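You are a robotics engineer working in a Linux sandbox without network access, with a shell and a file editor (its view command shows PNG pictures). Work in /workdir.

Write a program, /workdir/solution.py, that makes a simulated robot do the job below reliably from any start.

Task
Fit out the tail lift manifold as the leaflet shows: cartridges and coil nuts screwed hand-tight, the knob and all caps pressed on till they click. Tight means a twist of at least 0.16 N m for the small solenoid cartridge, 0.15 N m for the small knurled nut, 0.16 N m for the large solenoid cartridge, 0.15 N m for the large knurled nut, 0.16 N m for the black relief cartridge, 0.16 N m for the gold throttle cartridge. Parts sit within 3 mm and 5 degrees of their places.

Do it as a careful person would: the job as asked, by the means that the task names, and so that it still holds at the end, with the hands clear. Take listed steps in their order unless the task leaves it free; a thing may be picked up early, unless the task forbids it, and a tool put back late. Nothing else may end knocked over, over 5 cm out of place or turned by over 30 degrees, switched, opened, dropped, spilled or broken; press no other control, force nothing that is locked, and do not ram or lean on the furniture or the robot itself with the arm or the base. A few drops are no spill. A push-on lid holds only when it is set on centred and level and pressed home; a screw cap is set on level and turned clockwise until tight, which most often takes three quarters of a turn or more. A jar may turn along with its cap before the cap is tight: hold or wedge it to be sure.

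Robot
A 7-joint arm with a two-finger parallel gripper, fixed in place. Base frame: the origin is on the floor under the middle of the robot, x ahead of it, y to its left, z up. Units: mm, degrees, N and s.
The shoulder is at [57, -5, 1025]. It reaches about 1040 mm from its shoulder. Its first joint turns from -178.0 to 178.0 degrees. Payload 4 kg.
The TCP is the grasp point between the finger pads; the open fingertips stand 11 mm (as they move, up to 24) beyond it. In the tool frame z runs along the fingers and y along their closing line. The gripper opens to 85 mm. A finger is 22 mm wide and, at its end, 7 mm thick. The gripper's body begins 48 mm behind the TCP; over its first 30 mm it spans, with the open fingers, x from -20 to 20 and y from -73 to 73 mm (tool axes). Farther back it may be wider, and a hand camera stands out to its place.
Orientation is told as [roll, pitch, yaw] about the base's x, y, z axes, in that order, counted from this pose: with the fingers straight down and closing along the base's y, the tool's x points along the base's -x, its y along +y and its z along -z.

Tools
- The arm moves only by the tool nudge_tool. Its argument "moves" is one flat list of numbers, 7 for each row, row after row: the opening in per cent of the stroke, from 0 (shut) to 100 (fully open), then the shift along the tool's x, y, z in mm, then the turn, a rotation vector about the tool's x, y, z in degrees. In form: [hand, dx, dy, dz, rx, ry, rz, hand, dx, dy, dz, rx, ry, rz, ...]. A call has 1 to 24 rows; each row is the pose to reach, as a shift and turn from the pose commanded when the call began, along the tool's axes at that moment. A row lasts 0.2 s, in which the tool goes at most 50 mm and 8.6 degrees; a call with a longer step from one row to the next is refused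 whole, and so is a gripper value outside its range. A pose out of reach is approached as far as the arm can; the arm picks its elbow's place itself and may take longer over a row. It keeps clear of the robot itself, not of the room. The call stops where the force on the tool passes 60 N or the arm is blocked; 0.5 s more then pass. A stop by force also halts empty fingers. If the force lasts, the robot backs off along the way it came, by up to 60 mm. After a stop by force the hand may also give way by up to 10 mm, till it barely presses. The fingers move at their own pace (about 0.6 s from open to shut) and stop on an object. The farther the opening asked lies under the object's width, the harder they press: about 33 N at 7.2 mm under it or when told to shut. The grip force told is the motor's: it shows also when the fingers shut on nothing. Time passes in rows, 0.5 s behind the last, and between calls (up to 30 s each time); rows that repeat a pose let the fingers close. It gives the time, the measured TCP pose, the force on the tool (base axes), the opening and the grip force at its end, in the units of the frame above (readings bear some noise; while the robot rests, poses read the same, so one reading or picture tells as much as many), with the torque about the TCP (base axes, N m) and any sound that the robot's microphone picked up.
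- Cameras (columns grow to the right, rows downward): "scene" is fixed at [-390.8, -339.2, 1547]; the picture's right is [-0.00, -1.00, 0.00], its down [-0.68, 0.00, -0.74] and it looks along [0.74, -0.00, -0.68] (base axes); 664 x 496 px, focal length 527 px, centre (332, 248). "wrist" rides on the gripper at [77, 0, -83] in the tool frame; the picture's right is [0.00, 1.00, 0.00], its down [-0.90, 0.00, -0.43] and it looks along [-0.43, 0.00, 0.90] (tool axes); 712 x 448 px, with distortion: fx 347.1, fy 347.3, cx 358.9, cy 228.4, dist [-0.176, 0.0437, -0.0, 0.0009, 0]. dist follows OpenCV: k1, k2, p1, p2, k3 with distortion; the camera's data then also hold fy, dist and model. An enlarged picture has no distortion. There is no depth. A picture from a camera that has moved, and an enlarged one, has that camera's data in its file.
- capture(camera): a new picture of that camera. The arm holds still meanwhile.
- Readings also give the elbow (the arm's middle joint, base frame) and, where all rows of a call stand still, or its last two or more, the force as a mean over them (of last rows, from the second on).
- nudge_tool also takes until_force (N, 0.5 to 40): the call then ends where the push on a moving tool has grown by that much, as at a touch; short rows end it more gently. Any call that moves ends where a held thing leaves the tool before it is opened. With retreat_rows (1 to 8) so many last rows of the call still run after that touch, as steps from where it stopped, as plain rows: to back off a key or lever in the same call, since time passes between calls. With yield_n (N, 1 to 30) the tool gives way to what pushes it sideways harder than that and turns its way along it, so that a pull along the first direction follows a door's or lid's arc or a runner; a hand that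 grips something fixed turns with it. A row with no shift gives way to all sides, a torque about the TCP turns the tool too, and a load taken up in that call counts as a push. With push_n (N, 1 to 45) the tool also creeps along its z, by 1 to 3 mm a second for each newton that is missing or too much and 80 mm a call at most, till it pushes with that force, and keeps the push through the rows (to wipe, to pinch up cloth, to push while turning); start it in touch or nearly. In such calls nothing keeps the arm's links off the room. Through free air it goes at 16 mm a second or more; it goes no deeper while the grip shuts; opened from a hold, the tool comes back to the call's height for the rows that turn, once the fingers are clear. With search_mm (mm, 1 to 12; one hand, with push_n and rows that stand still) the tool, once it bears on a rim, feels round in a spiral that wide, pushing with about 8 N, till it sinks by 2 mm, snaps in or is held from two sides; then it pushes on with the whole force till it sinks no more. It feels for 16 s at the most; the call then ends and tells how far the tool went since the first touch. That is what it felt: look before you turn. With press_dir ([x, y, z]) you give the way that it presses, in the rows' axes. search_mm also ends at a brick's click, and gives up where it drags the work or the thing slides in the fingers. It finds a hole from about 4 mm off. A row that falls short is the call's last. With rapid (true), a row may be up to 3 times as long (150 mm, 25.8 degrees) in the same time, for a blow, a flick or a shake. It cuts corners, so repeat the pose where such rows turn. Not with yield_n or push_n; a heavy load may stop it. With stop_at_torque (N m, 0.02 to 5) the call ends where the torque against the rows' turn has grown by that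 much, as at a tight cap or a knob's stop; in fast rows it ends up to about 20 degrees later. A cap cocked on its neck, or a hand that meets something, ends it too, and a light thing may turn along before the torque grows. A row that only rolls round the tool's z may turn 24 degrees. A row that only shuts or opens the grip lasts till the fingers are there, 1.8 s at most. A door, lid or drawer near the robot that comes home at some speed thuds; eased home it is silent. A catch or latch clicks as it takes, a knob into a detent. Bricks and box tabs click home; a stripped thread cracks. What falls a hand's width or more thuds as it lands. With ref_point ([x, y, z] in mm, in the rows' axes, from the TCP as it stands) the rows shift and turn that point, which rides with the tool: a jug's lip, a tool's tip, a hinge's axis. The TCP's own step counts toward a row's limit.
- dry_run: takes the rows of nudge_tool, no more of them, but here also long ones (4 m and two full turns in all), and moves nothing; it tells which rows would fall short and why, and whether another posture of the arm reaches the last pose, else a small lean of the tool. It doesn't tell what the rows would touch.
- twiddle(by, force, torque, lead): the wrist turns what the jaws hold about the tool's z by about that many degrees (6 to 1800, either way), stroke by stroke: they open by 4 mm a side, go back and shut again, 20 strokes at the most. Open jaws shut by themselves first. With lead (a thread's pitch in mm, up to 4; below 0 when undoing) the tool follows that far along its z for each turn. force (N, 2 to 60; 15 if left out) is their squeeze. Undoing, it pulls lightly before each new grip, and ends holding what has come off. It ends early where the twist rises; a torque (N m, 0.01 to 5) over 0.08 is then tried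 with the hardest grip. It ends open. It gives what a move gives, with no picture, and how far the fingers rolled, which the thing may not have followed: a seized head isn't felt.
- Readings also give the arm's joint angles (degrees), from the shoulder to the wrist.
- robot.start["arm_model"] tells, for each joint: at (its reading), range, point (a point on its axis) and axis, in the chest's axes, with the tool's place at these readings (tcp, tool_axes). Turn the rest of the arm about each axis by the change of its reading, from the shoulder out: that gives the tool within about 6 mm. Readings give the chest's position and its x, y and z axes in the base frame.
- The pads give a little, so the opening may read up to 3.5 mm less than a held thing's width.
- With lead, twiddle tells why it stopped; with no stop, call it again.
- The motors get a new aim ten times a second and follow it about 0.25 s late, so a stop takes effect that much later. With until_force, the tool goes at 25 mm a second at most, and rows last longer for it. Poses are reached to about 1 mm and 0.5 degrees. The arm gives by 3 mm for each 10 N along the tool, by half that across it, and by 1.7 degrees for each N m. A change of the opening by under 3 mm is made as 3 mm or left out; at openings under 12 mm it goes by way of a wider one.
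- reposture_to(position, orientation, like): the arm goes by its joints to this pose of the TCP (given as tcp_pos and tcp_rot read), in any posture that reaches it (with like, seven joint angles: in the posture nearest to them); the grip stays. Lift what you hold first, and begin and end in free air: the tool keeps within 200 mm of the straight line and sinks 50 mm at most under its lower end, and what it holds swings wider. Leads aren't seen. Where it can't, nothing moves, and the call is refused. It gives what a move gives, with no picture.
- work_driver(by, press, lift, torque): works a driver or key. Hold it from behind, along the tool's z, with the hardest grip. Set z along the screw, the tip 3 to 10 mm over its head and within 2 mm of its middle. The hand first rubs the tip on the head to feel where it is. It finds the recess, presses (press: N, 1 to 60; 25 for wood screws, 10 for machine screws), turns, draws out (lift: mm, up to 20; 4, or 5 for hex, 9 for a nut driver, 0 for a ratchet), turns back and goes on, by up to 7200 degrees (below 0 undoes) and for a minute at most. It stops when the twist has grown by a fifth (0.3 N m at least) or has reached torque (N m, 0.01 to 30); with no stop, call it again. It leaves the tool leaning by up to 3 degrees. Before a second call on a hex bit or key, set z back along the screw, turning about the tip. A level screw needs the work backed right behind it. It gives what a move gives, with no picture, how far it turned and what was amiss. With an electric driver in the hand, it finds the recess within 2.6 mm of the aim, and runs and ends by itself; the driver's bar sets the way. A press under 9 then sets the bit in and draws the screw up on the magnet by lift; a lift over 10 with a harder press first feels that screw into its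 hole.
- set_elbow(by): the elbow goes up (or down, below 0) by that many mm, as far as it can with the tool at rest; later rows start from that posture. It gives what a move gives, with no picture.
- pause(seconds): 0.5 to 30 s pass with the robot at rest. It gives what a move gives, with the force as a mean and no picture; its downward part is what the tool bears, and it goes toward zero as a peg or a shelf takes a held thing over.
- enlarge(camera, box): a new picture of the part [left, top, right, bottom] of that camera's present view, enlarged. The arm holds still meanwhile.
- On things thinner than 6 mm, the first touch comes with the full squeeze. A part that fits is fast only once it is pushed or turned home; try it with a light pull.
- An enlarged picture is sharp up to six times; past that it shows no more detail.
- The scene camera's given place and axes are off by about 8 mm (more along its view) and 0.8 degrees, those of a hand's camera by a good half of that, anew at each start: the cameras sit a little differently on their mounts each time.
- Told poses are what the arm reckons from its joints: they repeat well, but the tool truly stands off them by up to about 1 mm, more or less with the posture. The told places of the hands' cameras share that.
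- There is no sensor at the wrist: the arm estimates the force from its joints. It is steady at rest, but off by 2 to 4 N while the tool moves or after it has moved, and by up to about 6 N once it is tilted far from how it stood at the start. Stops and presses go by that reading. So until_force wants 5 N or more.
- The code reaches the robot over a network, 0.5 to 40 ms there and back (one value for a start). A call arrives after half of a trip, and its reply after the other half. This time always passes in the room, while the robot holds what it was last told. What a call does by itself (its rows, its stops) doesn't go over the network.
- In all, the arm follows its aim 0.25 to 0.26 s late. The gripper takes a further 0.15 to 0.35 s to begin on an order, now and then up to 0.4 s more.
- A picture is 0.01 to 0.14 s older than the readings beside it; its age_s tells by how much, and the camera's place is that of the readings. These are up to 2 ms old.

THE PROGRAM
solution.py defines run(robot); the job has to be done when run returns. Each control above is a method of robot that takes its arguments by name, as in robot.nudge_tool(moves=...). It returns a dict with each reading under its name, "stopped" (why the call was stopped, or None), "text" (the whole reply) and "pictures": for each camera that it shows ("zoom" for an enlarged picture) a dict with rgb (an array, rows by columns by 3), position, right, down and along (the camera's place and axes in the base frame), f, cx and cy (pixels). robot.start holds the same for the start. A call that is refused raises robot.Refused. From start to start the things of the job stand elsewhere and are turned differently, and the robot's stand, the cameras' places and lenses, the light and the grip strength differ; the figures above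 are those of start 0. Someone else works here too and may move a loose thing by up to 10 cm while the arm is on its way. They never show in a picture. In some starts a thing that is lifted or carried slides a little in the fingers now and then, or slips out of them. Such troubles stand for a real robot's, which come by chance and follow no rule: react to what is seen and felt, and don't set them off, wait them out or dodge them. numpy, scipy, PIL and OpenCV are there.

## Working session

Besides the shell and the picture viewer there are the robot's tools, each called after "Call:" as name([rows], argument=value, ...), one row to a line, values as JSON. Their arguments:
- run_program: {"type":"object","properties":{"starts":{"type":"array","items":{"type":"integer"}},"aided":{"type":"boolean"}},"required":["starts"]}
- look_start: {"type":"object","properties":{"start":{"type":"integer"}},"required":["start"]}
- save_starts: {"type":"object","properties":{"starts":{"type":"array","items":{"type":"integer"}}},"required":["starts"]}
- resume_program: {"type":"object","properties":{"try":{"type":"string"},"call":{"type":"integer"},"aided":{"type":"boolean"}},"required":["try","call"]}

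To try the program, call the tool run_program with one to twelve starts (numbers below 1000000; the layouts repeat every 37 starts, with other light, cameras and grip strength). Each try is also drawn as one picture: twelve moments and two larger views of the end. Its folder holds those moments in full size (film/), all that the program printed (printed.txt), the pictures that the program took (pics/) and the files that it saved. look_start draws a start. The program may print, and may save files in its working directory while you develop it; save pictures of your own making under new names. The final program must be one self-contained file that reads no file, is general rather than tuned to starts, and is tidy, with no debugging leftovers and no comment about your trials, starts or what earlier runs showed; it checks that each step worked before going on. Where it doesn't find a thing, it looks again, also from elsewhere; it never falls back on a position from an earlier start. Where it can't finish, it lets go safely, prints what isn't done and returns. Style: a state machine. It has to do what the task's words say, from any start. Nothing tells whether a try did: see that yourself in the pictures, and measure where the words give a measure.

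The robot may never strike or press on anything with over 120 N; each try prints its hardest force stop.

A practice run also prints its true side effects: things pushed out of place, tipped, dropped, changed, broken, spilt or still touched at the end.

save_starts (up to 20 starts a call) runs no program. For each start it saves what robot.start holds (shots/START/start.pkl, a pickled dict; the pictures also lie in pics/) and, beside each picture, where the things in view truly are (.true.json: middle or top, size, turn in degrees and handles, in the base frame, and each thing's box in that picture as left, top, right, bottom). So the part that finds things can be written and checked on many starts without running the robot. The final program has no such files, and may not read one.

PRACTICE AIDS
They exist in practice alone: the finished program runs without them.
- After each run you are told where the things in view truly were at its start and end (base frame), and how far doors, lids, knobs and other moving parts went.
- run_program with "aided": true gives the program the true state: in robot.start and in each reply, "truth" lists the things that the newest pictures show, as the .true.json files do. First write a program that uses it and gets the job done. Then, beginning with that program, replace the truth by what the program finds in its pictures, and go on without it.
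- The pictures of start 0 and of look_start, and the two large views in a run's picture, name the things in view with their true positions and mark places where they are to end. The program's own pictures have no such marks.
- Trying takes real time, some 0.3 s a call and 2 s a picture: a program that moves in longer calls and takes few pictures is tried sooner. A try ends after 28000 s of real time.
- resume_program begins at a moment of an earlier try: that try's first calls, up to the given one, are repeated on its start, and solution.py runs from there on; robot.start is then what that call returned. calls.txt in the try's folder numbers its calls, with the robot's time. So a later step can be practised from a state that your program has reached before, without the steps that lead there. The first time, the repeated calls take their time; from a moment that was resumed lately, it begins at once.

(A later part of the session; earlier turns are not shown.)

```bash
cd /workdir && cat src/d_arm.py; diff -r src src_027
```

```text
# ---------------------------------------------------------------- the arm

FULL = 85.
WRIST = 309.
SPAN = (262., 718.)


def tip(width):
    """How far the fingertips stand beyond the TCP at that opening."""
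    return 24.4 - 57.15 * (1 - np.sqrt(1 - ((min(width, FULL) / 2 - 6) / 57.15) ** 2))


@lru_cache(None)
def hand(width):
    """Boxes round the gripper, its camera and the wrist as rows of low and high corners, for y >= 0."""
    inner, end = width / 2, tip(width)
    widest = 62 + .13 * width
    return np.array([
        [-11, inner, end - 6, 11, inner + 7, end],
        [-11, inner, end - 39, 11, inner + 13.5, end - 6],
        [-15, inner, end - 45, 15, inner + 26, end - 39],
        [-15, inner, end - 58, 15, inner + 33, end - 44],
        [-19, min(inner, .6 * inner + 4), -64, 19, (inner + 35 + widest) / 2, end - 55],
        [-21, 0, -97, 21, widest, -47.5],
        [-39, 0, -150, 39, 40, -94],
        [-56, 0, -123, -28, 19, -78],
        [58, 0, -120, 99, 16, -76],
        [35, 0, -126, 62, 8, -104],
        [30, 0, -172, 82, 51, -126],
        [-46, 0, -WRIST - 46, 46, 46, -150]], float)


@lru_cache(None)
def fingers(width):
    """What hides the view of the wrist camera."""
    return Shape([box(b[0::3], sorted(side * (b[1::3] + (-.5, 0))), b[2::3], 'print')
                  for b in hand(width)[:5] for side in (1, -1)] + [box((-17, 17), (-60, 60), (-90, -50), 'print')])


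class Chain:
    """The arm's kinematics, for many postures at once."""

    def __init__(self, start):
        model, chest = start['arm_model'], pose(start['chest position'], np.array(start['chest axes']).T)
        self.at, self.limits = np.array(model['at']), np.array(model['range'])
        self.points, self.axes = carry(chest, model['point']), unit(np.array(model['axis']) @ chest[:3, :3].T)
        self.tool = chest @ pose(model['tcp'], np.array(model['tool_axes']).T)
        self.skew = np.cross(np.eye(3), self.axes[:, None])
        self.shoulder = self.points[1]

    def forward(self, joints):
        """Tool poses, and each joint's point and axis."""
        angles = np.radians(np.atleast_2d(joints) - self.at)[..., None, None]
        turns = np.eye(3) + np.sin(angles) * self.skew + (1 - np.cos(angles)) * (self.skew @ self.skew)
        frames, points, axes = np.tile(np.eye(4), (len(turns), 1, 1)), [], []
        for index, point in enumerate(self.points):
            points.append(frames[:, :3, :3] @ point + frames[:, :3, 3])
            axes.append(frames[:, :3, :3] @ self.axes[index])
            frames[:, :3, :3] = frames[:, :3, :3] @ turns[:, index]
            frames[:, :3, 3] = points[-1] - frames[:, :3, :3] @ point
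        return frames @ self.tool, np.stack(points, 1), np.stack(axes, 1)

    def solve(self, goal, seeds, steps=30):
        """The postures that the seeds lead to, and which of them reach the goal, or each its own goal."""
        joints = np.array(seeds, float)
        for _ in range(steps):
            tools, points, axes = self.forward(joints)
            turn = Rotation.from_matrix(goal[..., :3, :3] @ tools[:, :3, :3].transpose(0, 2, 1)).as_rotvec()
            error = np.c_[(goal[..., :3, 3] - tools[:, :3, 3]) / 300, turn]
            reached = np.linalg.norm(error, axis=1) < 2e-3
            if reached.all():
                break
            slope = np.concatenate([np.cross(axes, tools[:, None, :3, 3] - points) / 300, axes], 2)
            step = (slope @ np.linalg.solve(slope.transpose(0, 2, 1) @ slope + 1e-3 * np.eye(6), error[..., None]))[..., 0]
            joints = wrap(joints + np.degrees(step * np.minimum(1, .5 / (abs(step).max(1, keepdims=True) + 1e-9))))
        return joints, reached

    def room(self, joints):
        return np.minimum(joints - self.limits[:, 0], self.limits[:, 1] - joints).min(-1)

    def plain(self, joints):
        """Whether the wrist is bent the usual way, with room to spare in all joints."""
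        return self.room(joints) > 15 and joints[5] > 12 and abs(joints[4]) < 100

    def stretch(self, goals):
        """The distance from the shoulder to the wrist."""
        return np.linalg.norm(goals[..., :3, 3] - WRIST * goals[..., :3, 2] - self.shoulder, axis=-1)

    def spans(self, goals, margin=0.):
        stretch = self.stretch(goals)
        return (stretch > SPAN[0] + margin) & (stretch < SPAN[1] - margin)

    def posture(self, goal, near=None):
        """Joint angles for the goal with the elbow up and the wrist unflipped, or None."""
        wrist = goal[:3, 3] - WRIST * goal[:3, 2] - self.shoulder
        roll = wrap(heading(-goal[:3, 0] + goal[:3, 2] * goal[2, 0] / (goal[2, 2] - 1.01)) - heading(wrist) - 180)
        seeds = [[heading(wrist), 40, 0, 90, j5, j6, wrap(roll + j7)] for j5, j6, j7 in
                 ((0, 55, 0), (0, -35, 0), (60, 55, 45), (-60, 55, -45), (60, 55, -45), (-60, 55, 45))]
        joints, reached = self.solve(goal, seeds)
        cost = 3 * np.maximum(30 - self.room(joints), 0) + abs(joints[:, 2]) + .5 * abs(joints[:, 4])
        if near is not None:
            cost += .1 * abs(joints - near).sum(1)
        cost[~reached | (self.room(joints) < 4) | (abs(joints[:, 2]) > 70) | (joints[:, 1] < -45)] = np.inf
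        return joints[cost.argmin()] if np.isfinite(cost.min()) else None


def between(start, goal, shares):
    step = untwist(inverse(start) @ goal)
    return [start @ twist(step * share) for share in shares]


def sweep(first, last, least=0):
    """Postures from one to another, all joints moving together."""
    return np.linspace(first, last, 2 + max(int(abs(last - first).max() / 3), least))


def paced(path, speed, turn):
    """Poses along the path, one for each row, that start and end gently."""
    steps = np.array([untwist(inverse(a) @ b) for a, b in zip(path, path[1:])])
    rows = np.maximum(np.linalg.norm(steps[:, :3], axis=1) / (speed / 5), np.linalg.norm(steps[:, 3:], axis=1) / turn)
    clock = np.r_[0, np.cumsum(rows + 1e-6)]
    count = int(np.ceil(clock[-1]))
    pace = np.ones(count) if speed <= 60 or clock[-1] < .4 else np.r_[.3, .7, np.ones(max(count - 2, 0)), .7, .3]
    places = np.interp(np.cumsum(pace) / pace.sum() * clock[-1], clock, np.arange(len(path)))
    legs = np.minimum(places.astype(int), len(steps) - 1)
    return [path[leg] @ twist(steps[leg] * (place - leg)) for leg, place in zip(legs, places)]


class Arm:
    """The robot's controls in terms of poses.  The aim is the pose last commanded, which rows start from."""

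    def __init__(self, robot):
        self.robot, self.reply, self.chain = robot, robot.start, Chain(robot.start)
        self.aim, self.opening, self.clicked = self.tcp, FULL, False

    @property
    def tcp(self):
        axes = Rotation.from_euler('xyz', self.reply['tcp_rot'], degrees=True).as_matrix() @ downward(0)
        return pose(self.reply['tcp_pos'], axes)

    @property
    def joints(self):
        return np.array(self.reply['joint angles'])

    @property
    def width(self):
        return self.reply['width']

    @property
    def stopped(self):
        return self.reply['stopped'] or ''

    def call(self, control, aim, **arguments):
        """Work a control that should leave the arm at that aim; it comes to rest within a millimetre of it."""
        self.reply = getattr(self.robot, control)(**arguments)
        sounds = ' '.join(line for line in self.reply['text'].split('\n') if line.startswith('heard'))
        self.clicked |= 'snap' in sounds or 'click' in sounds
        error = untwist(inverse(aim) @ self.tcp)
        near = not self.stopped and np.linalg.norm(error[:3]) < 1.5 and np.linalg.norm(error[3:]) < .5
        self.aim = aim @ twist(error * (.25 if near else 1))

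    def nudge(self, poses, **options):
        rows = [(self.opening / FULL * 100, *untwist(inverse(self.aim) @ goal)) for goal in poses]
        self.call('nudge_tool', poses[-1], moves=np.ravel(rows).tolist(), **options)

    def follow(self, poses, **stops):
        """Send one pose for each row; False where the arm stopped or fell short."""
        for first in range(0, len(poses), 24):
            batch = poses[first:first + 24]
            self.nudge(batch, **stops)
            error = untwist(inverse(batch[-1]) @ self.tcp)
            if self.stopped or abs(error[:3]).max() > 14 or abs(error[3:]).max() > 4:
                return False
            if first + 24 < len(poses):
                self.aim = batch[-1]
        return True

    def line(self, goal, speed=200., hold=0, **stops):
        return self.follow(paced([self.aim, goal], speed, 8.3) + [goal] * hold, **stops)

    def wind(self, axis, angle, pace, rise, **stops):
        """Turn the hand about an upright axis, by pace degrees a row at most, while it rises."""
        start = self.aim
        upright = start[2, 2] < -.999
        shares = middles(abs(angle), pace if upright else min(pace, 7))
        shares += shares[0]
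        if upright:
            return self.follow([start @ pose((0, 0, -rise * share), rot('z', -angle * share)) for share in shares], **stops)
        return self.follow([axis @ pose((0, 0, rise * share), rot('z', angle * share)) @ inverse(axis) @ start
                            for share in shares], **stops)

    def twiddle(self, angle, torque):
        """Run what is between the fingers down its thread; gives how far the fingers have turned it."""
        self.call('twiddle', self.aim, by=angle, force=20, torque=torque, lead=LEAD)
        self.aim, self.opening = self.tcp, self.width
        return abs(self.reply['fingers rolled'])

    def stroke(self, shift, force):
        """Press down, and keep pressing while the hand shifts."""
        poses = [self.aim] * 3 + paced([self.aim, shifted(self.aim, shift)], 20, 8)
        self.nudge(poses, push_n=force, press_dir=(-self.aim[2, :3]).tolist())
        self.aim = self.tcp

    def feel(self, width, force):
        """Push straight down and feel round for a way in."""
        self.nudge([self.aim] * 3, push_n=force, search_mm=width, press_dir=(-self.aim[2, :3]).tolist())
        self.aim = self.tcp

    def grip(self, opening):
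        self.opening = float(np.clip(opening, 0, FULL))
        self.nudge([self.aim])

    def rest(self):
        self.call('pause', self.aim, seconds=.5)

    def raise_elbow(self):
        self.call('set_elbow', self.aim, by=300)

    def heave(self, height):
        """Lift the hand to a height from the shoulder alone, which works whatever the wrist's posture."""
        tools = self.chain.forward(self.joints - np.outer(np.arange(0, 60, 2), np.eye(7)[1]))[0]
        count = np.argmax(np.r_[tools[:-1, 2, 3] >= height, True])
        if count:
            self.follow(paced([self.aim, *tools[1:count + 1]], 150, 8))
        return self.tcp[2, 3] > height - 60

    def reposture(self, goal, joints):
        angles = Rotation.from_matrix(goal[:3, :3] @ downward(0)).as_euler('xyz', degrees=True)
        try:
            self.call('reposture_to', goal, position=goal[:3, 3].tolist(), orientation=angles.tolist(), like=joints.tolist())
        except self.robot.Refused:
            return False
        return not self.stopped

    def picture(self, camera='wrist', frame=None):
        reply = self.robot.capture(camera=camera) if frame is None else self.robot.enlarge(camera=camera, box=frame)
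        return next(iter(reply['pictures'].values()))
diff -r src/h_plan.py src_027/h_plan.py
302c302
<         """How much room, up to 5 mm, a plain grip would have round a part, however a push may turn it."""
---
>         """How much room a plain grip from above would have round a part, up to 5 mm."""
304,310c304,307
<         grip = np.r_[carry(thing.frame, (0, 0, (low + high) / 2))[:2], thing.bottom + 6]
<         tool = pose(grip + tip(least) * UP, downward(heading(thing.frame[:3, 2])))
<         stretch = self.chain.stretch(tool)
<         tool = self.leant(tool, grip, stretch - np.clip(stretch, SPAN[0] + 20, SPAN[1] - 20))
<         gaps = np.array([min(self.gap(tool @ spun(turn), least + 14), 5) for turn in range(0, 360, 45)])
<         gaps = gaps.reshape(2, 4).max(0)
<         return gaps @ (.4, .2, .2, .2) if thing.lying else gaps.max()
---
>         x, y, _ = carry(thing.frame, (0, 0, (low + high) / 2))
>         yaws = heading(thing.frame[:3, 2]) + np.array([0, 180]) if thing.lying else range(0, 360, 30)
>         tools = [pose((x, y, thing.bottom + 6 + tip(least)), downward(yaw)) for yaw in yaws]
>         return max(min(self.gap(tool, least + 14), 5) if self.chain.spans(tool, 15) else 0 for tool in tools)
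323,324c320,321
<             return (12 * self.handiness(thing.moved(shift)) + room[-1].mean() / 2 + 12 * min(room.min(), 4)
<                     - np.linalg.norm(shift) / 6 - max(abs(reach - 510) - 190, 0) / 2
---
>             return (10 * self.handiness(thing.moved(shift)) + room[-1].mean() / 2 + 12 * min(room.min(), 4)
>                     - np.linalg.norm(shift) / 6 - max(abs(reach - 520) - 130, 0) / 2
327c324
<         ways = [max(((merit(way * length), *way * length) for length in (25, 45, 70, 100, 135, 175))) for way in circle(1)]
---
>         ways = [max(((merit(way * length), *way * length) for length in (15, 25, 40, 60, 90, 130))) for way in circle(1)]
329,330c326,327
<         for first, on_top, longest, rank in product((0, 3, 6), (False, True), (70, 35), range(3)):
<             way, length = unit(shifts[first + rank]), min(np.linalg.norm(shifts[first + rank]), longest)
---
>         for first, on_top, rank in product((0, 3, 6), (False, True), range(3)):
>             way, length = unit(shifts[first + rank]), min(np.linalg.norm(shifts[first + rank]), 50)
339c336
<                      and all(self.gap(shifted(frame, share * shift) @ TIPS.tool, 0) > 2 for share in (.25, .5, .75, 1))]
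---
>                      and all(self.gap(shifted(frame, share * shift) @ TIPS.tool, 0) > 2 for share in (.3, .6, 1))]
diff -r src/i_job.py src_027/i_job.py
5,6c5,6
< PATIENCE = 12       # faults after which a place is given up
< STAMINA = 160       # states after which it is given up all the same
---
> PATIENCE = 8        # faults after which a place is given up
> STAMINA = 100       # states after which it is given up all the same
21c21
<         self.spare, self.trail = [], []
---
>         self.spare = []
298,299c298
<         aside = self.asides < 4 and self.plan_aside()
<         self.faults += .5 if aside else .2
---
>         self.faults += .5
302c301
<         return self.approach if aside else self.shove
---
>         return self.approach if self.asides < 4 and self.plan_aside() else self.shove
317,318c316
<         repeats = sum(np.linalg.norm(part.middle - spot) < 12 for spot in self.trail)
<         found = self.space(without=part).way_out(part, self.bench.top, repeats % 4 * 2)
---
>         found = self.space(without=part).way_out(part, self.bench.top, int(self.faults) % 4 * 2)
330d327
<         self.trail.append(before)
770c767
<         self.todo, self.trail = todo, []
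---
>         self.todo = todo
```

```bash
cd /workdir && cat src/f_parts.py | sed -n 60,140p; cat dev/faults.sh dev/show.sh; printf '\n\nONLY = [7, 8, 10, 12]\n' > dev/only.py; dev/build.sh dev/trace.py dev/only.py
```

```text
                     @ pose((0, 0, -self.length / 2)), self)


def cap(name, colour, width, height, mouth):
    shape = Shape([rod(width / 2, 0, height, colour, (0, 1))], [(0, 0, 0, mouth / 2, -1)], 3.)
    return Kind(name, 'cap', shape, [(0, height, width, False)], (90, width / 2))


def ring(name, family, colour, width, height, bore):
    holes = [(0, 0, height, bore / 2, 1), (0, 0, 0, bore / 2, -1)]
    shape = Shape([rod(width / 2, 0, height, colour, (.7, .7))], holes, 3.)
    return Kind(name, family, shape, [(0, height, width, False)], (90, width / 2))


def coil(name, width, height, bore):
    plug = box((-9, 9), (width / 2 - 3, width / 2 + 11), (height / 2 - 8, height / 2 + 8), 'metal')
    holes = [(0, 0, height, bore / 2, 1), (0, 0, 0, bore / 2, -1)]
    shape = Shape([rod(width / 2, 0, height, 'coil', (.7, .7)), plug], holes)
    return Kind(name, 'coil', shape, [(0, height, width, False)], (90, width / 2))


def cartridge(name, colour, nose, flats, above, lying):
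    solids = [rod(nose, 0, 10, 'steel', (1, 0)), rod(nose - 1.2, 10, 22, 'steel'), rod(nose + 1.3, 22, 36, colour),
              hexagon(flats, 36, 50, colour)]
    bands, low = [(0, 22, 2 * nose + 1.8, False), (22, 36, 2 * nose + 2.8, False), (36, 50, flats, True)], 50
    for radius, high, paint in above:
        solids.append(rod(radius, low, high, paint))
        bands += [(low, high, 2 * radius, False)] * (high - low > 17)
        low = high
    return Kind(name, 'cartridge', Shape(solids, spacing=3.), bands, lying)


RED = cap('red port cap', 'red', 24, 17, 19)
YELLOW = cap('yellow port cap', 'yellow', 20.8, 17, 15.8)
BLACK = cap('black port cap', 'black', 17.2, 17, 12.2)
BLUE = cap('blue port cap', 'blue', 28, 17, 23)
TAMPER = cap('orange tamper cap', 'orange', 23.8, 38.7, 18.8)
KNOB = cap('green throttle knob', 'green', 29.8, 18, 10)
SMALL_SPACER = ring('small coil spacer', 'spacer', 'white', 25, 9, 13.6)
LARGE_SPACER = ring('large coil spacer', 'spacer', 'white', 28, 9, 16.6)
SMALL_NUT = ring('small knurled nut', 'nut', 'black', 28, 15, 11)
LARGE_NUT = ring('large knurled nut', 'nut', 'black', 31, 15, 14)
SMALL_COIL = coil('small valve coil', 36.6, 40, 15)
LARGE_COIL = coil('large valve coil', 45.6, 50, 18)
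THROTTLE = cartridge('gold throttle cartridge', 'gold', 6.6, 27, [(8, 57, 'gold'), (4, 70, 'steel')], (79, 13.3))
RELIEF = cartridge('black relief cartridge', 'black', 9.6, 32, [(9, 68, 'black'), (6.2, 73, 'steel'), (3.5, 84, 'steel')],
                   (80, 17.))
SMALL_VALVE = cartridge('small solenoid cartridge', 'steel', 8.1, 27, [(6.4, 95, 'steel'), (5, 112, 'steel')], (90, 13.5))
LARGE_VALVE = cartridge('large solenoid cartridge', 'steel', 11.7, 36, [(7.9, 105, 'steel'), (6.4, 122, 'steel')], (90, 18.))


@dataclass(eq=False)
class Step:
    """A part and its place.  The heights are those of its lower end over the block: as it meets the place, when it
    is set on and when it is home.  A part that is screwed has to take the twist."""
    kind: Kind
    place: str
    meets: float
    rests: float
    home: float
    twist: float = 0.

    def seat(self, manifold, height):
        return manifold @ pose((*{**PORTS, **BORES}[self.place][:2], height))

    def __str__(self):
        return f'{self.kind.name} at {self.place}'


STEPS = [*(Step(kind, port, 22.3, 8.5, 8.5) for kind, port in zip((RED, YELLOW, YELLOW, BLACK, YELLOW, YELLOW, BLUE), PORTS)),
         Step(THROTTLE, 'FC', 0, -31.3, -36, .35), Step(RELIEF, 'RV', 0, -31.3, -36, .35),
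         Step(SMALL_VALVE, 'SV1', 0, -31.3, -36, .42), Step(LARGE_VALVE, 'SV2', 0, -31.3, -36, .42),
         Step(SMALL_SPACER, 'SV1', 76, 17, 14), Step(LARGE_SPACER, 'SV2', 86, 22, 14),
         Step(SMALL_COIL, 'SV1', 76, 23, 23), Step(LARGE_COIL, 'SV2', 86, 23, 23),
         Step(SMALL_NUT, 'SV1', 76, 73, 63, .27), Step(LARGE_NUT, 'SV2', 86, 83, 73, .27),
         Step(TAMPER, 'RV', 48, 14.5, 14.5), Step(KNOB, 'FC', 34, 21, 21)]
# The coils come up a second time, because tightening a nut may drag the coil under it round.
ORDER = STEPS[:-2] + [step for step in STEPS if step.kind.family == 'coil'] + STEPS[-2:]
LEAD = 1.5
#!/bin/bash
# faults of runs: faults.sh 017
for d in /workdir/runs/$1_start${2:-*}; do echo "== $(basename $d)"; grep -n -E '^[a-z].*: |Traceback|Error' $d/out.txt | cut -c1-150 | awk -F: '{k=$2 $3; if (k!=p) {if (n>1) print "      x" n; print; n=0}; n++; p=k} END {if (n>1) print "      x" n}'; done
#!/bin/bash
# show.sh run_start from to
sed -n "$2,$3p" /workdir/runs/$1/out.txt | sed -e "s/{'until_force': /uf/; s/{'stop_at_torque': /sat/; s/}//; s/  */ /g; s/ nudge / /; s/ real=.*//" -e 's/ j\[[^]]*\]//' | cut -c1-${4:-150}
unused []
unknown attrs set()
2548 solution.py
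```

```bash
cd /workdir && tail -5 solution.py && wc -l solution.py && ls runs | tail -5
```

```text
    except (Exception, KeyboardInterrupt): traceback.print_exc(file=sys.stdout); print('CRASH', file=out)
    finally: pickle.dump(LOG, open('log.pkl', 'wb')); print('left', len(J.skipped + J.todo), [str(s) for s in J.skipped + J.todo][:1], 'bad', len(VERDICT), VERDICT[:3], 'faults', sum(l.startswith('RECOVER') for l in open('out.txt')), f"t={J.arm.reply['time_s']:.0f} real={time.time() - T0:.0f}", file=out)


ONLY = [7, 8, 10, 12]
2548 solution.py
027_start398
027_start399
027_start400
027_start405
027_start406
```

Call:
run_program(starts=[5,42,79,375,30,13,4,19,31,9], aided=true)

```text
start 5: the program ran to its end; ended at 756 s after 316 calls; force stops 0; side effects: none; picture: runs/028_start5/film.png
truly, at the start (base frame, mm): small coil spacer middle [293.0, -395.0, 744.0], turned 170.0 degrees; small valve coil middle [616.0, -112.0, 760.0], turned -75.0 degrees; large coil spacer middle [318.0, -343.0, 744.0], turned -51.0 degrees; large valve coil middle [553.0, -449.0, 765.0], turned -159.0 degrees; small solenoid cartridge middle [722.0, -438.0, 753.0], turned -145.0 degrees; small knurled nut middle [718.0, -147.0, 747.0], turned -179.0 degrees; large solenoid cartridge middle [483.0, -303.0, 758.0], turned -69.0 degrees; large knurled nut middle [184.0, -413.0, 747.0], turned 72.0 degrees; black relief cartridge middle [518.0, -161.0, 757.0], turned 23.0 degrees; gold throttle cartridge middle [400.0, -574.0, 753.0], turned 123.0 degrees; orange tamper cap middle [92.0, -729.0, 752.0], turned 108.0 degrees; green throttle knob middle [164.0, -597.0, 749.0], turned -164.0 degrees; red port cap middle [194.0, -649.0, 748.0],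 turned -2.0 degrees; yellow port cap middle [264.0, -680.0, 748.0], turned 174.0 degrees; yellow port cap middle [163.0, -724.0, 748.0], turned -90.0 degrees; black port cap middle [190.0, -806.0, 748.0], turned 68.0 degrees
truly, at the end (base frame, mm): small coil spacer middle [293.0, -395.0, 744.0], turned 170.0 degrees; small valve coil middle [616.0, -112.0, 760.0], turned -75.0 degrees; large coil spacer middle [425.0, -474.0, 827.0], turned -47.0 degrees; large valve coil middle [553.0, -449.0, 765.0], turned -159.0 degrees; small solenoid cartridge middle [722.0, -438.0, 753.0], turned -145.0 degrees; small knurled nut middle [718.0, -147.0, 747.0], turned -179.0 degrees; large solenoid cartridge middle [425.0, -475.0, 833.0], turned -45.0 degrees; large knurled nut middle [184.0, -413.0, 747.0], turned 72.0 degrees; black relief cartridge middle [375.0, -524.0, 814.0], turned 61.0 degrees; gold throttle cartridge middle [326.0, -574.0, 807.0], turned 30.0 degrees; orange tamper cap middle [92.0, -729.0, 752.0], turned 108.0 degrees; green throttle knob middle [164.0, -597.0, 749.0], turned -164.0 degrees; red port cap middle [194.0, -649.0, 748.0], turned -2.0 degrees; yellow port cap middle [264.0, -680.0, 748.0], turned 174.0 degrees; yellow port cap middle [163.0, -724.0, 748.0], turned -90.0 degrees; black port cap middle [190.0, -806.0, 748.0], turned 68.0 degrees
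left 0 [] bad 14 ['P:red port cap:[-247.5 -276.8  -77. ] 0 0', 'A1:yellow port cap:[-149.2 -279.5  -77. ] 0 -0', 'B1:yellow port cap:[-120.9 -251.2  -77. ] 0 -0'] faults 0 t=756 real=606

start 42: the program ran to its end; ended at 787 s after 335 calls; force stops 0; side effects: none; picture: runs/028_start42/film.png
truly, at the start (base frame, mm): small coil spacer middle [293.0, -395.0, 744.0], turned 170.0 degrees; small valve coil middle [616.0, -112.0, 760.0], turned -75.0 degrees; large coil spacer middle [318.0, -343.0, 744.0], turned -51.0 degrees; large valve coil middle [553.0, -449.0, 765.0], turned -159.0 degrees; small solenoid cartridge middle [722.0, -438.0, 753.0], turned -145.0 degrees; small knurled nut middle [718.0, -147.0, 747.0], turned -179.0 degrees; large solenoid cartridge middle [483.0, -303.0, 758.0], turned -69.0 degrees; large knurled nut middle [184.0, -413.0, 747.0], turned 72.0 degrees; black relief cartridge middle [518.0, -161.0, 757.0], turned 23.0 degrees; gold throttle cartridge middle [400.0, -574.0, 753.0], turned 123.0 degrees; orange tamper cap middle [92.0, -729.0, 752.0], turned 108.0 degrees; green throttle knob middle [164.0, -597.0, 749.0], turned -164.0 degrees; red port cap middle [194.0, -649.0, 748.0], turned -2.0 degrees; yellow port cap middle [264.0, -680.0, 748.0], turned 174.0 degrees; yellow port cap middle [163.0, -724.0, 748.0], turned -90.0 degrees; black port cap middle [190.0, -806.0, 748.0], turned 68.0 degrees
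truly, at the end (base frame, mm): small coil spacer middle [293.0, -395.0, 744.0], turned 170.0 degrees; small valve coil middle [616.0, -112.0, 760.0], turned -75.0 degrees; large coil spacer middle [425.0, -475.0, 827.0], turned 106.0 degrees; large valve coil middle [553.0, -449.0, 765.0], turned -159.0 degrees; small solenoid cartridge middle [722.0, -438.0, 753.0], turned -145.0 degrees; small knurled nut middle [718.0, -147.0, 747.0], turned -179.0 degrees; large solenoid cartridge middle [425.0, -475.0, 833.0], turned -45.0 degrees; large knurled nut middle [184.0, -413.0, 747.0], turned 72.0 degrees; black relief cartridge middle [375.0, -524.0, 814.0], turned 64.0 degrees; gold throttle cartridge middle [326.0, -574.0, 807.0], turned 31.0 degrees; orange tamper cap middle [92.0, -729.0, 752.0], turned 108.0 degrees; green throttle knob middle [164.0, -597.0, 749.0], turned -164.0 degrees; red port cap middle [194.0, -649.0, 748.0], turned -2.0 degrees; yellow port cap middle [264.0, -680.0, 748.0], turned 174.0 degrees; yellow port cap middle [163.0, -724.0, 748.0], turned -90.0 degrees; black port cap middle [190.0, -806.0, 748.0], turned 68.0 degrees
left 0 [] bad 14 ['P:red port cap:[-247.9 -276.4  -77. ] 0 0', 'A1:yellow port cap:[-149.6 -279.1  -77. ] 0 -0', 'B1:yellow port cap:[-121.3 -250.8  -77. ] 0 -0'] faults 1 t=787 real=627

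start 79: the program ran to its end; ended at 615 s after 249 calls; force stops 0; side effects: none; picture: runs/028_start79/film.png
truly, at the start (base frame, mm): small coil spacer middle [293.0, -395.0, 744.0], turned 170.0 degrees; small valve coil middle [616.0, -112.0, 760.0], turned -75.0 degrees; large coil spacer middle [318.0, -343.0, 744.0], turned -51.0 degrees; large valve coil middle [554.0, -449.0, 765.0], turned -159.0 degrees; small solenoid cartridge middle [722.0, -438.0, 753.0], turned -145.0 degrees; small knurled nut middle [718.0, -147.0, 747.0], turned -179.0 degrees; large solenoid cartridge middle [483.0, -303.0, 758.0], turned -69.0 degrees; large knurled nut middle [184.0, -413.0, 747.0], turned 72.0 degrees; black relief cartridge middle [518.0, -161.0, 757.0], turned 23.0 degrees; orange tamper cap middle [92.0, -729.0, 752.0], turned 108.0 degrees; green throttle knob middle [164.0, -597.0, 749.0], turned -164.0 degrees; red port cap middle [194.0, -649.0, 748.0], turned -2.0 degrees; yellow port cap middle [264.0, -680.0, 748.0], turned 174.0 degrees; yellow port cap middle [163.0, -724.0, 748.0], turned -90.0 degrees; black port cap middle [190.0, -806.0, 748.0], turned 68.0 degrees; yellow port cap middle [98.0, -556.0, 748.0], turned 98.0 degrees
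truly, at the end (base frame, mm): small coil spacer middle [293.0, -395.0, 744.0], turned 170.0 degrees; small valve coil middle [616.0, -112.0, 760.0], turned -75.0 degrees; large coil spacer middle [425.0, -474.0, 827.0], turned -21.0 degrees; large valve coil middle [554.0, -449.0, 765.0], turned -159.0 degrees; small solenoid cartridge middle [722.0, -438.0, 753.0], turned -145.0 degrees; large solenoid cartridge middle [425.0, -474.0, 833.0], turned -45.0 degrees; large knurled nut middle [184.0, -413.0, 747.0], turned 72.0 degrees; black relief cartridge middle [375.0, -524.0, 814.0], turned 60.0 degrees; gold throttle cartridge middle [437.0, -591.0, 753.0], turned 123.0 degrees; orange tamper cap middle [92.0, -729.0, 752.0], turned 108.0 degrees; green throttle knob middle [164.0, -597.0, 749.0], turned -164.0 degrees; red port cap middle [194.0, -649.0, 748.0], turned -2.0 degrees; yellow port cap middle [264.0, -680.0, 748.0], turned 174.0 degrees; yellow port cap middle [163.0, -724.0, 748.0], turned -90.0 degrees; black port cap middle [190.0, -806.0, 748.0], turned 68.0 degrees; yellow port cap middle [98.0, -556.0, 748.0], turned 98.0 degrees
left 1 ['gold throttle cartridge at FC'] bad 15 ['P:red port cap:[-249.2 -277.8  -77. ] 0 0', 'A1:yellow port cap:[-150.9 -280.5  -77. ] 0 -0', 'B1:yellow port cap:[-122.6 -252.2  -77. ] 0 -0'] faults 10 t=615 real=543

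start 375: the program ran to its end; ended at 823 s after 321 calls; force stops 0; side effects: none; picture: runs/028_start375/film.png
truly, at the start (base frame, mm): small coil spacer middle [293.0, -395.0, 744.0], turned 170.0 degrees; small valve coil middle [616.0, -112.0, 760.0], turned -75.0 degrees; large coil spacer middle [318.0, -343.0, 744.0], turned -51.0 degrees; large valve coil middle [553.0, -449.0, 765.0], turned -159.0 degrees; small solenoid cartridge middle [722.0, -438.0, 753.0], turned -145.0 degrees; small knurled nut middle [718.0, -147.0, 747.0], turned -179.0 degrees; large solenoid cartridge middle [483.0, -303.0, 758.0], turned -69.0 degrees; large knurled nut middle [184.0, -413.0, 747.0], turned 72.0 degrees; black relief cartridge middle [518.0, -161.0, 757.0], turned 23.0 degrees; gold throttle cartridge middle [400.0, -574.0, 753.0], turned 123.0 degrees; orange tamper cap middle [92.0, -729.0, 752.0], turned 108.0 degrees; green throttle knob middle [164.0, -597.0, 749.0], turned -164.0 degrees; red port cap middle [194.0, -649.0, 748.0], turned -2.0 degrees; yellow port cap middle [264.0, -680.0, 748.0], turned 174.0 degrees; yellow port cap middle [163.0, -724.0, 748.0], turned -90.0 degrees; black port cap middle [190.0, -806.0, 748.0], turned 68.0 degrees
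truly, at the end (base frame, mm): small coil spacer middle [293.0, -395.0, 744.0], turned 170.0 degrees; small valve coil middle [616.0, -112.0, 760.0], turned -75.0 degrees; large coil spacer middle [425.0, -474.0, 827.0], turned -47.0 degrees; large valve coil middle [553.0, -449.0, 765.0], turned -159.0 degrees; small solenoid cartridge middle [722.0, -438.0, 753.0], turned -145.0 degrees; small knurled nut middle [718.0, -147.0, 747.0], turned -179.0 degrees; large solenoid cartridge middle [425.0, -475.0, 833.0], turned -45.0 degrees; large knurled nut middle [184.0, -413.0, 747.0], turned 72.0 degrees; black relief cartridge middle [375.0, -524.0, 814.0], turned 60.0 degrees; gold throttle cartridge middle [326.0, -574.0, 807.0], turned 65.0 degrees; orange tamper cap middle [92.0, -729.0, 752.0], turned 108.0 degrees; green throttle knob middle [164.0, -597.0, 749.0], turned -164.0 degrees; red port cap middle [194.0, -649.0, 748.0], turned -2.0 degrees; yellow port cap middle [264.0, -680.0, 748.0], turned 174.0 degrees; yellow port cap middle [163.0, -724.0, 748.0], turned -90.0 degrees; black port cap middle [190.0, -806.0, 748.0], turned 68.0 degrees
left 0 [] bad 14 ['P:red port cap:[-249.  -277.5  -77. ] 0 0', 'A1:yellow port cap:[-150.7 -280.2  -77. ] 0 -0', 'B1:yellow port cap:[-122.5 -251.9  -77. ] 0 -0'] faults 0 t=823 real=627

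start 30: the program ran to its end; ended at 815 s after 334 calls; force stops 0; side effects: none; picture: runs/028_start30/film.png
truly, at the start (base frame, mm): small coil spacer middle [465.0, -30.0, 744.0], turned -172.0 degrees; small valve coil middle [779.0, 28.0, 760.0], turned -151.0 degrees; large coil spacer middle [684.0, 19.0, 744.0], turned -56.0 degrees; large valve coil middle [588.0, 79.0, 765.0], turned 1.0 degrees; small solenoid cartridge middle [633.0, -109.0, 753.0], turned -53.0 degrees; small knurled nut middle [398.0, -122.0, 747.0], turned 138.0 degrees; large solenoid cartridge middle [824.0, -97.0, 758.0], turned 145.0 degrees; large knurled nut middle [359.0, -160.0, 747.0], turned -147.0 degrees; black relief cartridge middle [478.0, -452.0, 757.0], turned -53.0 degrees; gold throttle cartridge middle [764.0, -178.0, 753.0], turned -125.0 degrees; green throttle knob middle [391.0, -225.0, 749.0], turned -50.0 degrees; red port cap middle [240.0, -332.0, 748.0], turned 96.0 degrees; yellow port cap middle [246.0, -531.0, 748.0], turned 138.0 degrees; yellow port cap middle [299.0, -345.0, 748.0], turned -152.0 degrees; black port cap middle [-5.0, -497.0, 748.0], turned 70.0 degrees; yellow port cap middle [303.0, -237.0, 748.0], turned 39.0 degrees
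truly, at the end (base frame, mm): small coil spacer middle [465.0, -30.0, 744.0], turned -172.0 degrees; small valve coil middle [779.0, 28.0, 760.0], turned -151.0 degrees; large coil spacer middle [496.0, -333.0, 827.0], turned -91.0 degrees; large valve coil middle [588.0, 79.0, 765.0], turned 1.0 degrees; small solenoid cartridge middle [633.0, -109.0, 753.0], turned -53.0 degrees; small knurled nut middle [398.0, -122.0, 747.0], turned 138.0 degrees; large solenoid cartridge middle [496.0, -333.0, 833.0], turned 15.0 degrees; large knurled nut middle [359.0, -160.0, 747.0], turned -147.0 degrees; black relief cartridge middle [446.0, -383.0, 814.0], turned -30.0 degrees; gold throttle cartridge middle [397.0, -432.0, 807.0], turned 89.0 degrees; green throttle knob middle [391.0, -225.0, 749.0], turned -50.0 degrees; red port cap middle [240.0, -332.0, 748.0], turned 96.0 degrees; yellow port cap middle [246.0, -531.0, 748.0], turned 138.0 degrees; yellow port cap middle [299.0, -345.0, 748.0], turned -152.0 degrees; black port cap middle [-5.0, -497.0, 748.0], turned 70.0 degrees; yellow port cap middle [303.0, -237.0, 748.0], turned 39.0 degrees
left 0 [] bad 13 ['P:red port cap:[-273.7 -101.5  -77. ] 0 -0', 'A1:yellow port cap:[-182.4   21.8  -77. ] 0 0', 'B1:yellow port cap:[-154.2   50.   -77. ] 0 0'] faults 1 t=815 real=652

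start 13: the program ran to its end; ended at 706 s after 286 calls; force stops 0; side effects: none; picture: runs/028_start13/film.png
truly, at the start (base frame, mm): small coil spacer middle [674.0, 57.0, 744.0], turned 42.0 degrees; small valve coil middle [561.0, -188.0, 760.0], turned 132.0 degrees; large coil spacer middle [599.0, 21.0, 744.0], turned 176.0 degrees; large valve coil middle [809.0, -74.0, 765.0], turned -59.0 degrees; small solenoid cartridge middle [719.0, 64.0, 753.0], turned 48.0 degrees; small knurled nut middle [504.0, -71.0, 747.0], turned 173.0 degrees; large solenoid cartridge middle [380.0, -200.0, 758.0], turned -46.0 degrees; large knurled nut middle [632.0, -263.0, 747.0], turned -69.0 degrees; black relief cartridge middle [518.0, -236.0, 790.0], turned 149.0 degrees; gold throttle cartridge middle [336.0, -315.0, 753.0], turned -12.0 degrees; orange tamper cap middle [229.0, -558.0, 752.0], turned -33.0 degrees; green throttle knob middle [274.0, -264.0, 749.0], turned -118.0 degrees; red port cap middle [245.0, -485.0, 748.0], turned -9.0 degrees; yellow port cap middle [218.0, -442.0, 748.0], turned 134.0 degrees; yellow port cap middle [146.0, -384.0, 748.0], turned -52.0 degrees; black port cap middle [216.0, -319.0, 748.0], turned 53.0 degrees
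truly, at the end (base frame, mm): large coil spacer middle [460.0, -368.0, 827.0], turned 131.0 degrees; large valve coil middle [809.0, -74.0, 765.0], turned -59.0 degrees; small knurled nut middle [504.0, -71.0, 747.0], turned 173.0 degrees; large solenoid cartridge middle [460.0, -368.0, 833.0], turned 0.0 degrees; large knurled nut middle [632.0, -263.0, 747.0], turned -69.0 degrees; black relief cartridge middle [411.0, -418.0, 814.0], turned 68.0 degrees; gold throttle cartridge middle [361.0, -467.0, 807.0], turned 74.0 degrees; orange tamper cap middle [229.0, -558.0, 752.0], turned -33.0 degrees; green throttle knob middle [274.0, -264.0, 749.0], turned -118.0 degrees; red port cap middle [245.0, -485.0, 748.0], turned -9.0 degrees; yellow port cap middle [218.0, -442.0, 748.0], turned 134.0 degrees; yellow port cap middle [146.0, -384.0, 748.0], turned -52.0 degrees; black port cap middle [216.0, -319.0, 748.0], turned 53.0 degrees; yellow port cap middle [149.0, -438.0, 748.0], turned -49.0 degrees; yellow port cap middle [438.0, -468.0, 748.0], turned -143.0 degrees; blue port cap middle [300.0, -368.0, 748.0], turned 35.0 degrees
left 0 [] bad 14 ['P:red port cap:[-232.3 -219.6  -77. ] 0 0', 'A1:yellow port cap:[-231.  -148.3  -77. ] 0 -0', 'B1:yellow port cap:[-202.7 -120.   -77. ] 0 -0'] faults 0 t=706 real=571

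start 4: the program ran to its end; ended at 838 s after 340 calls; force stops 0; side effects: none; picture: runs/028_start4/film.png
truly, at the start (base frame, mm): small coil spacer middle [282.0, -289.0, 744.0], turned -146.0 degrees; small valve coil middle [597.0, -30.0, 760.0], turned 58.0 degrees; large coil spacer middle [734.0, -307.0, 744.0], turned 101.0 degrees; large valve coil middle [503.0, -109.0, 765.0], turned 38.0 degrees; small solenoid cartridge middle [751.0, -44.0, 753.0], turned 165.0 degrees; small knurled nut middle [281.0, -203.0, 747.0], turned 9.0 degrees; large solenoid cartridge middle [625.0, -248.0, 758.0], turned 144.0 degrees; large knurled nut middle [416.0, -152.0, 747.0], turned 133.0 degrees; black relief cartridge middle [233.0, -346.0, 757.0], turned -178.0 degrees; gold throttle cartridge middle [503.0, -249.0, 754.0], turned 133.0 degrees; orange tamper cap middle [238.0, -638.0, 752.0], turned 6.0 degrees; green throttle knob middle [215.0, -438.0, 749.0], turned -129.0 degrees; red port cap middle [172.0, -702.0, 748.0], turned -34.0 degrees; yellow port cap middle [281.0, -376.0, 748.0], turned -130.0 degrees; yellow port cap middle [339.0, -607.0, 748.0], turned -147.0 degrees; black port cap middle [23.0, -562.0, 748.0], turned -109.0 degrees
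truly, at the end (base frame, mm): small coil spacer middle [282.0, -289.0, 744.0], turned -146.0 degrees; small valve coil middle [597.0, -30.0, 760.0], turned 58.0 degrees; large coil spacer middle [425.0, -403.0, 827.0], turned 100.0 degrees; large valve coil middle [503.0, -109.0, 765.0], turned 38.0 degrees; small solenoid cartridge middle [751.0, -44.0, 753.0], turned 165.0 degrees; large solenoid cartridge middle [425.0, -404.0, 833.0], turned -60.0 degrees; large knurled nut middle [416.0, -152.0, 747.0], turned 133.0 degrees; black relief cartridge middle [375.0, -453.0, 814.0], turned -59.0 degrees; gold throttle cartridge middle [326.0, -503.0, 807.0], turned -59.0 degrees; orange tamper cap middle [238.0, -638.0, 752.0], turned 6.0 degrees; green throttle knob middle [215.0, -438.0, 749.0], turned -129.0 degrees; red port cap middle [172.0, -702.0, 748.0], turned -34.0 degrees; yellow port cap middle [281.0, -376.0, 748.0], turned -130.0 degrees; yellow port cap middle [339.0, -607.0, 748.0], turned -147.0 degrees; black port cap middle [23.0, -562.0, 748.0], turned -109.0 degrees; yellow port cap middle [404.0, -545.0, 748.0], turned 123.0 degrees
left 0 [] bad 14 ['P:red port cap:[-269.5 -401.6  -77. ] 0 0', 'A1:yellow port cap:[-132.3  -47.3  -77. ] 0 0', 'B1:yellow port cap:[-104.  -19.  -77.] 0 0'] faults 0 t=838 real=656

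start 19: the program ran to its end; ended at 777 s after 326 calls; force stops 0; side effects: none; picture: runs/028_start19/film.png
truly, at the start (base frame, mm): small coil spacer middle [458.0, 143.0, 744.0], turned 179.0 degrees; small valve coil middle [523.0, 400.0, 760.0], turned -86.0 degrees; large coil spacer middle [771.0, 441.0, 744.0], turned -21.0 degrees; large valve coil middle [472.0, 234.0, 765.0], turned 47.0 degrees; small solenoid cartridge middle [536.0, 339.0, 753.0], turned 42.0 degrees; small knurled nut middle [495.0, 494.0, 747.0], turned -100.0 degrees; large solenoid cartridge middle [375.0, 432.0, 758.0], turned 23.0 degrees; large knurled nut middle [422.0, 342.0, 747.0], turned 84.0 degrees; black relief cartridge middle [543.0, 574.0, 757.0], turned -37.0 degrees; gold throttle cartridge middle [442.0, 582.0, 753.0], turned -52.0 degrees; orange tamper cap middle [506.0, -339.0, 752.0], turned 60.0 degrees; green throttle knob middle [438.0, 27.0, 749.0], turned 174.0 degrees; red port cap middle [512.0, -28.0, 748.0], turned 164.0 degrees; yellow port cap middle [619.0, -125.0, 748.0], turned -38.0 degrees; yellow port cap middle [669.0, -128.0, 748.0], turned -49.0 degrees; black port cap middle [491.0, -216.0, 748.0], turned -174.0 degrees
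truly, at the end (base frame, mm): small coil spacer middle [458.0, 143.0, 744.0], turned 179.0 degrees; small valve coil middle [523.0, 400.0, 760.0], turned -86.0 degrees; large coil spacer middle [811.0, 478.0, 744.0], turned -21.0 degrees; large valve coil middle [472.0, 234.0, 765.0], turned 47.0 degrees; small solenoid cartridge middle [536.0, 339.0, 753.0], turned 42.0 degrees; small knurled nut middle [495.0, 494.0, 747.0], turned -100.0 degrees; large solenoid cartridge middle [636.0, 115.0, 833.0], turned 15.0 degrees; large knurled nut middle [422.0, 342.0, 747.0], turned 84.0 degrees; black relief cartridge middle [636.0, 45.0, 814.0], turned -14.0 degrees; gold throttle cartridge middle [636.0, -25.0, 807.0], turned -165.0 degrees; orange tamper cap middle [506.0, -339.0, 752.0], turned 60.0 degrees; green throttle knob middle [438.0, 27.0, 749.0], turned 174.0 degrees; red port cap middle [512.0, -28.0, 748.0], turned 164.0 degrees; yellow port cap middle [619.0, -125.0, 748.0], turned -38.0 degrees; yellow port cap middle [669.0, -128.0, 748.0], turned -49.0 degrees; black port cap middle [491.0, -216.0, 748.0], turned -174.0 degrees
left 1 ['large coil spacer at SV2'] bad 15 ['P:red port cap:[ -64.9 -227.   -77. ] 0 -0', 'A1:yellow port cap:[  42.1 -284.   -77. ] 0 0', 'B1:yellow port cap:[  42.1 -244.   -77. ] 0 0'] faults 10 t=777 real=616

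start 31: the program ran to its end; ended at 772 s after 315 calls; force stops 0; side effects: none; picture: runs/028_start31/film.png
truly, at the start (base frame, mm): small coil spacer middle [479.0, 223.0, 744.0], turned 175.0 degrees; small valve coil middle [370.0, 437.0, 760.0], turned -163.0 degrees; large coil spacer middle [501.0, 647.0, 744.0], turned 143.0 degrees; large valve coil middle [492.0, 495.0, 765.0], turned -20.0 degrees; small solenoid cartridge middle [460.0, 391.0, 753.0], turned 142.0 degrees; small knurled nut middle [583.0, 733.0, 747.0], turned 26.0 degrees; large solenoid cartridge middle [405.0, 610.0, 758.0], turned -27.0 degrees; large knurled nut middle [454.0, 144.0, 747.0], turned 141.0 degrees; black relief cartridge middle [663.0, 477.0, 757.0], turned -34.0 degrees; gold throttle cartridge middle [342.0, 578.0, 753.0], turned 8.0 degrees; orange tamper cap middle [317.0, 48.0, 752.0], turned 37.0 degrees; green throttle knob middle [378.0, -181.0, 749.0], turned 179.0 degrees; red port cap middle [402.0, 261.0, 748.0], turned -134.0 degrees; yellow port cap middle [590.0, -107.0, 748.0], turned -36.0 degrees; yellow port cap middle [459.0, 64.0, 748.0], turned -162.0 degrees; black port cap middle [338.0, 162.0, 748.0], turned 14.0 degrees
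truly, at the end (base frame, mm): small coil spacer middle [479.0, 223.0, 744.0], turned 175.0 degrees; small valve coil middle [370.0, 437.0, 760.0], turned -163.0 degrees; large coil spacer middle [586.0, 265.0, 827.0], turned -81.0 degrees; large valve coil middle [492.0, 495.0, 765.0], turned -20.0 degrees; small solenoid cartridge middle [460.0, 391.0, 753.0], turned 142.0 degrees; small knurled nut middle [583.0, 733.0, 747.0], turned 26.0 degrees; large solenoid cartridge middle [586.0, 265.0, 833.0], turned 15.0 degrees; large knurled nut middle [454.0, 144.0, 747.0], turned 141.0 degrees; black relief cartridge middle [586.0, 195.0, 814.0], turned 61.0 degrees; gold throttle cartridge middle [586.0, 125.0, 807.0], turned -180.0 degrees; orange tamper cap middle [317.0, 48.0, 752.0], turned 37.0 degrees; green throttle knob middle [378.0, -181.0, 749.0], turned 179.0 degrees; red port cap middle [402.0, 261.0, 748.0], turned -134.0 degrees; yellow port cap middle [590.0, -107.0, 748.0], turned -36.0 degrees; yellow port cap middle [459.0, 64.0, 748.0], turned -162.0 degrees; black port cap middle [338.0, 162.0, 748.0], turned 14.0 degrees
left 0 [] bad 14 ['P:red port cap:[-123.4  -89.3  -77. ] 0 -0', 'A1:yellow port cap:[ -66.4 -246.3  -77. ] 0 -0', 'B1:yellow port cap:[ -66.3 -206.3  -77. ] 0 -0'] faults 0 t=772 real=596

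start 9: the program ran to its end; ended at 762 s after 306 calls; force stops 0; side effects: none; picture: runs/028_start9/film.png
truly, at the start (base frame, mm): small coil spacer middle [535.0, 61.0, 744.0], turned 9.0 degrees; small valve coil middle [460.0, 36.0, 760.0], turned 107.0 degrees; large coil spacer middle [287.0, -87.0, 744.0], turned 45.0 degrees; large valve coil middle [588.0, 111.0, 765.0], turned 119.0 degrees; small solenoid cartridge middle [638.0, 47.0, 753.0], turned 131.0 degrees; small knurled nut middle [591.0, -319.0, 747.0], turned -32.0 degrees; large solenoid cartridge middle [523.0, -60.0, 758.0], turned -94.0 degrees; large knurled nut middle [215.0, -320.0, 747.0], turned 25.0 degrees; black relief cartridge middle [424.0, -107.0, 757.0], turned -132.0 degrees; gold throttle cartridge middle [337.0, -107.0, 753.0], turned -42.0 degrees; orange tamper cap middle [270.0, -290.0, 752.0], turned 84.0 degrees; green throttle knob middle [78.0, -557.0, 749.0], turned -43.0 degrees; red port cap middle [386.0, -486.0, 748.0], turned -105.0 degrees; yellow port cap middle [172.0, -608.0, 748.0], turned 105.0 degrees; yellow port cap middle [-44.0, -540.0, 748.0], turned 96.0 degrees; black port cap middle [97.0, -448.0, 748.0], turned 83.0 degrees
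truly, at the end (base frame, mm): small coil spacer middle [535.0, 61.0, 744.0], turned 9.0 degrees; small valve coil middle [460.0, 36.0, 760.0], turned 107.0 degrees; large coil spacer middle [425.0, -333.0, 827.0], turned 23.0 degrees; large valve coil middle [588.0, 111.0, 765.0], turned 119.0 degrees; small knurled nut middle [591.0, -319.0, 747.0], turned -32.0 degrees; large solenoid cartridge middle [425.0, -333.0, 833.0], turned -60.0 degrees; large knurled nut middle [215.0, -320.0, 747.0], turned 25.0 degrees; black relief cartridge middle [375.0, -383.0, 814.0], turned -60.0 degrees; gold throttle cartridge middle [326.0, -432.0, 807.0], turned -43.0 degrees; orange tamper cap middle [270.0, -290.0, 752.0], turned 84.0 degrees; green throttle knob middle [78.0, -557.0, 749.0], turned -43.0 degrees; red port cap middle [386.0, -486.0, 748.0], turned -105.0 degrees; yellow port cap middle [172.0, -608.0, 748.0], turned 105.0 degrees; yellow port cap middle [-44.0, -540.0, 748.0], turned 96.0 degrees; black port cap middle [97.0, -448.0, 748.0], turned 83.0 degrees; yellow port cap middle [262.0, -518.0, 748.0], turned -78.0 degrees
left 0 [] bad 14 ['P:red port cap:[ -57.5 -254.3  -77. ] 0 0', 'A1:yellow port cap:[-243.2 -348.1  -77. ] 0 -0', 'B1:yellow port cap:[-214.8 -319.9  -77. ] 0 -0'] faults 0 t=762 real=603
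```

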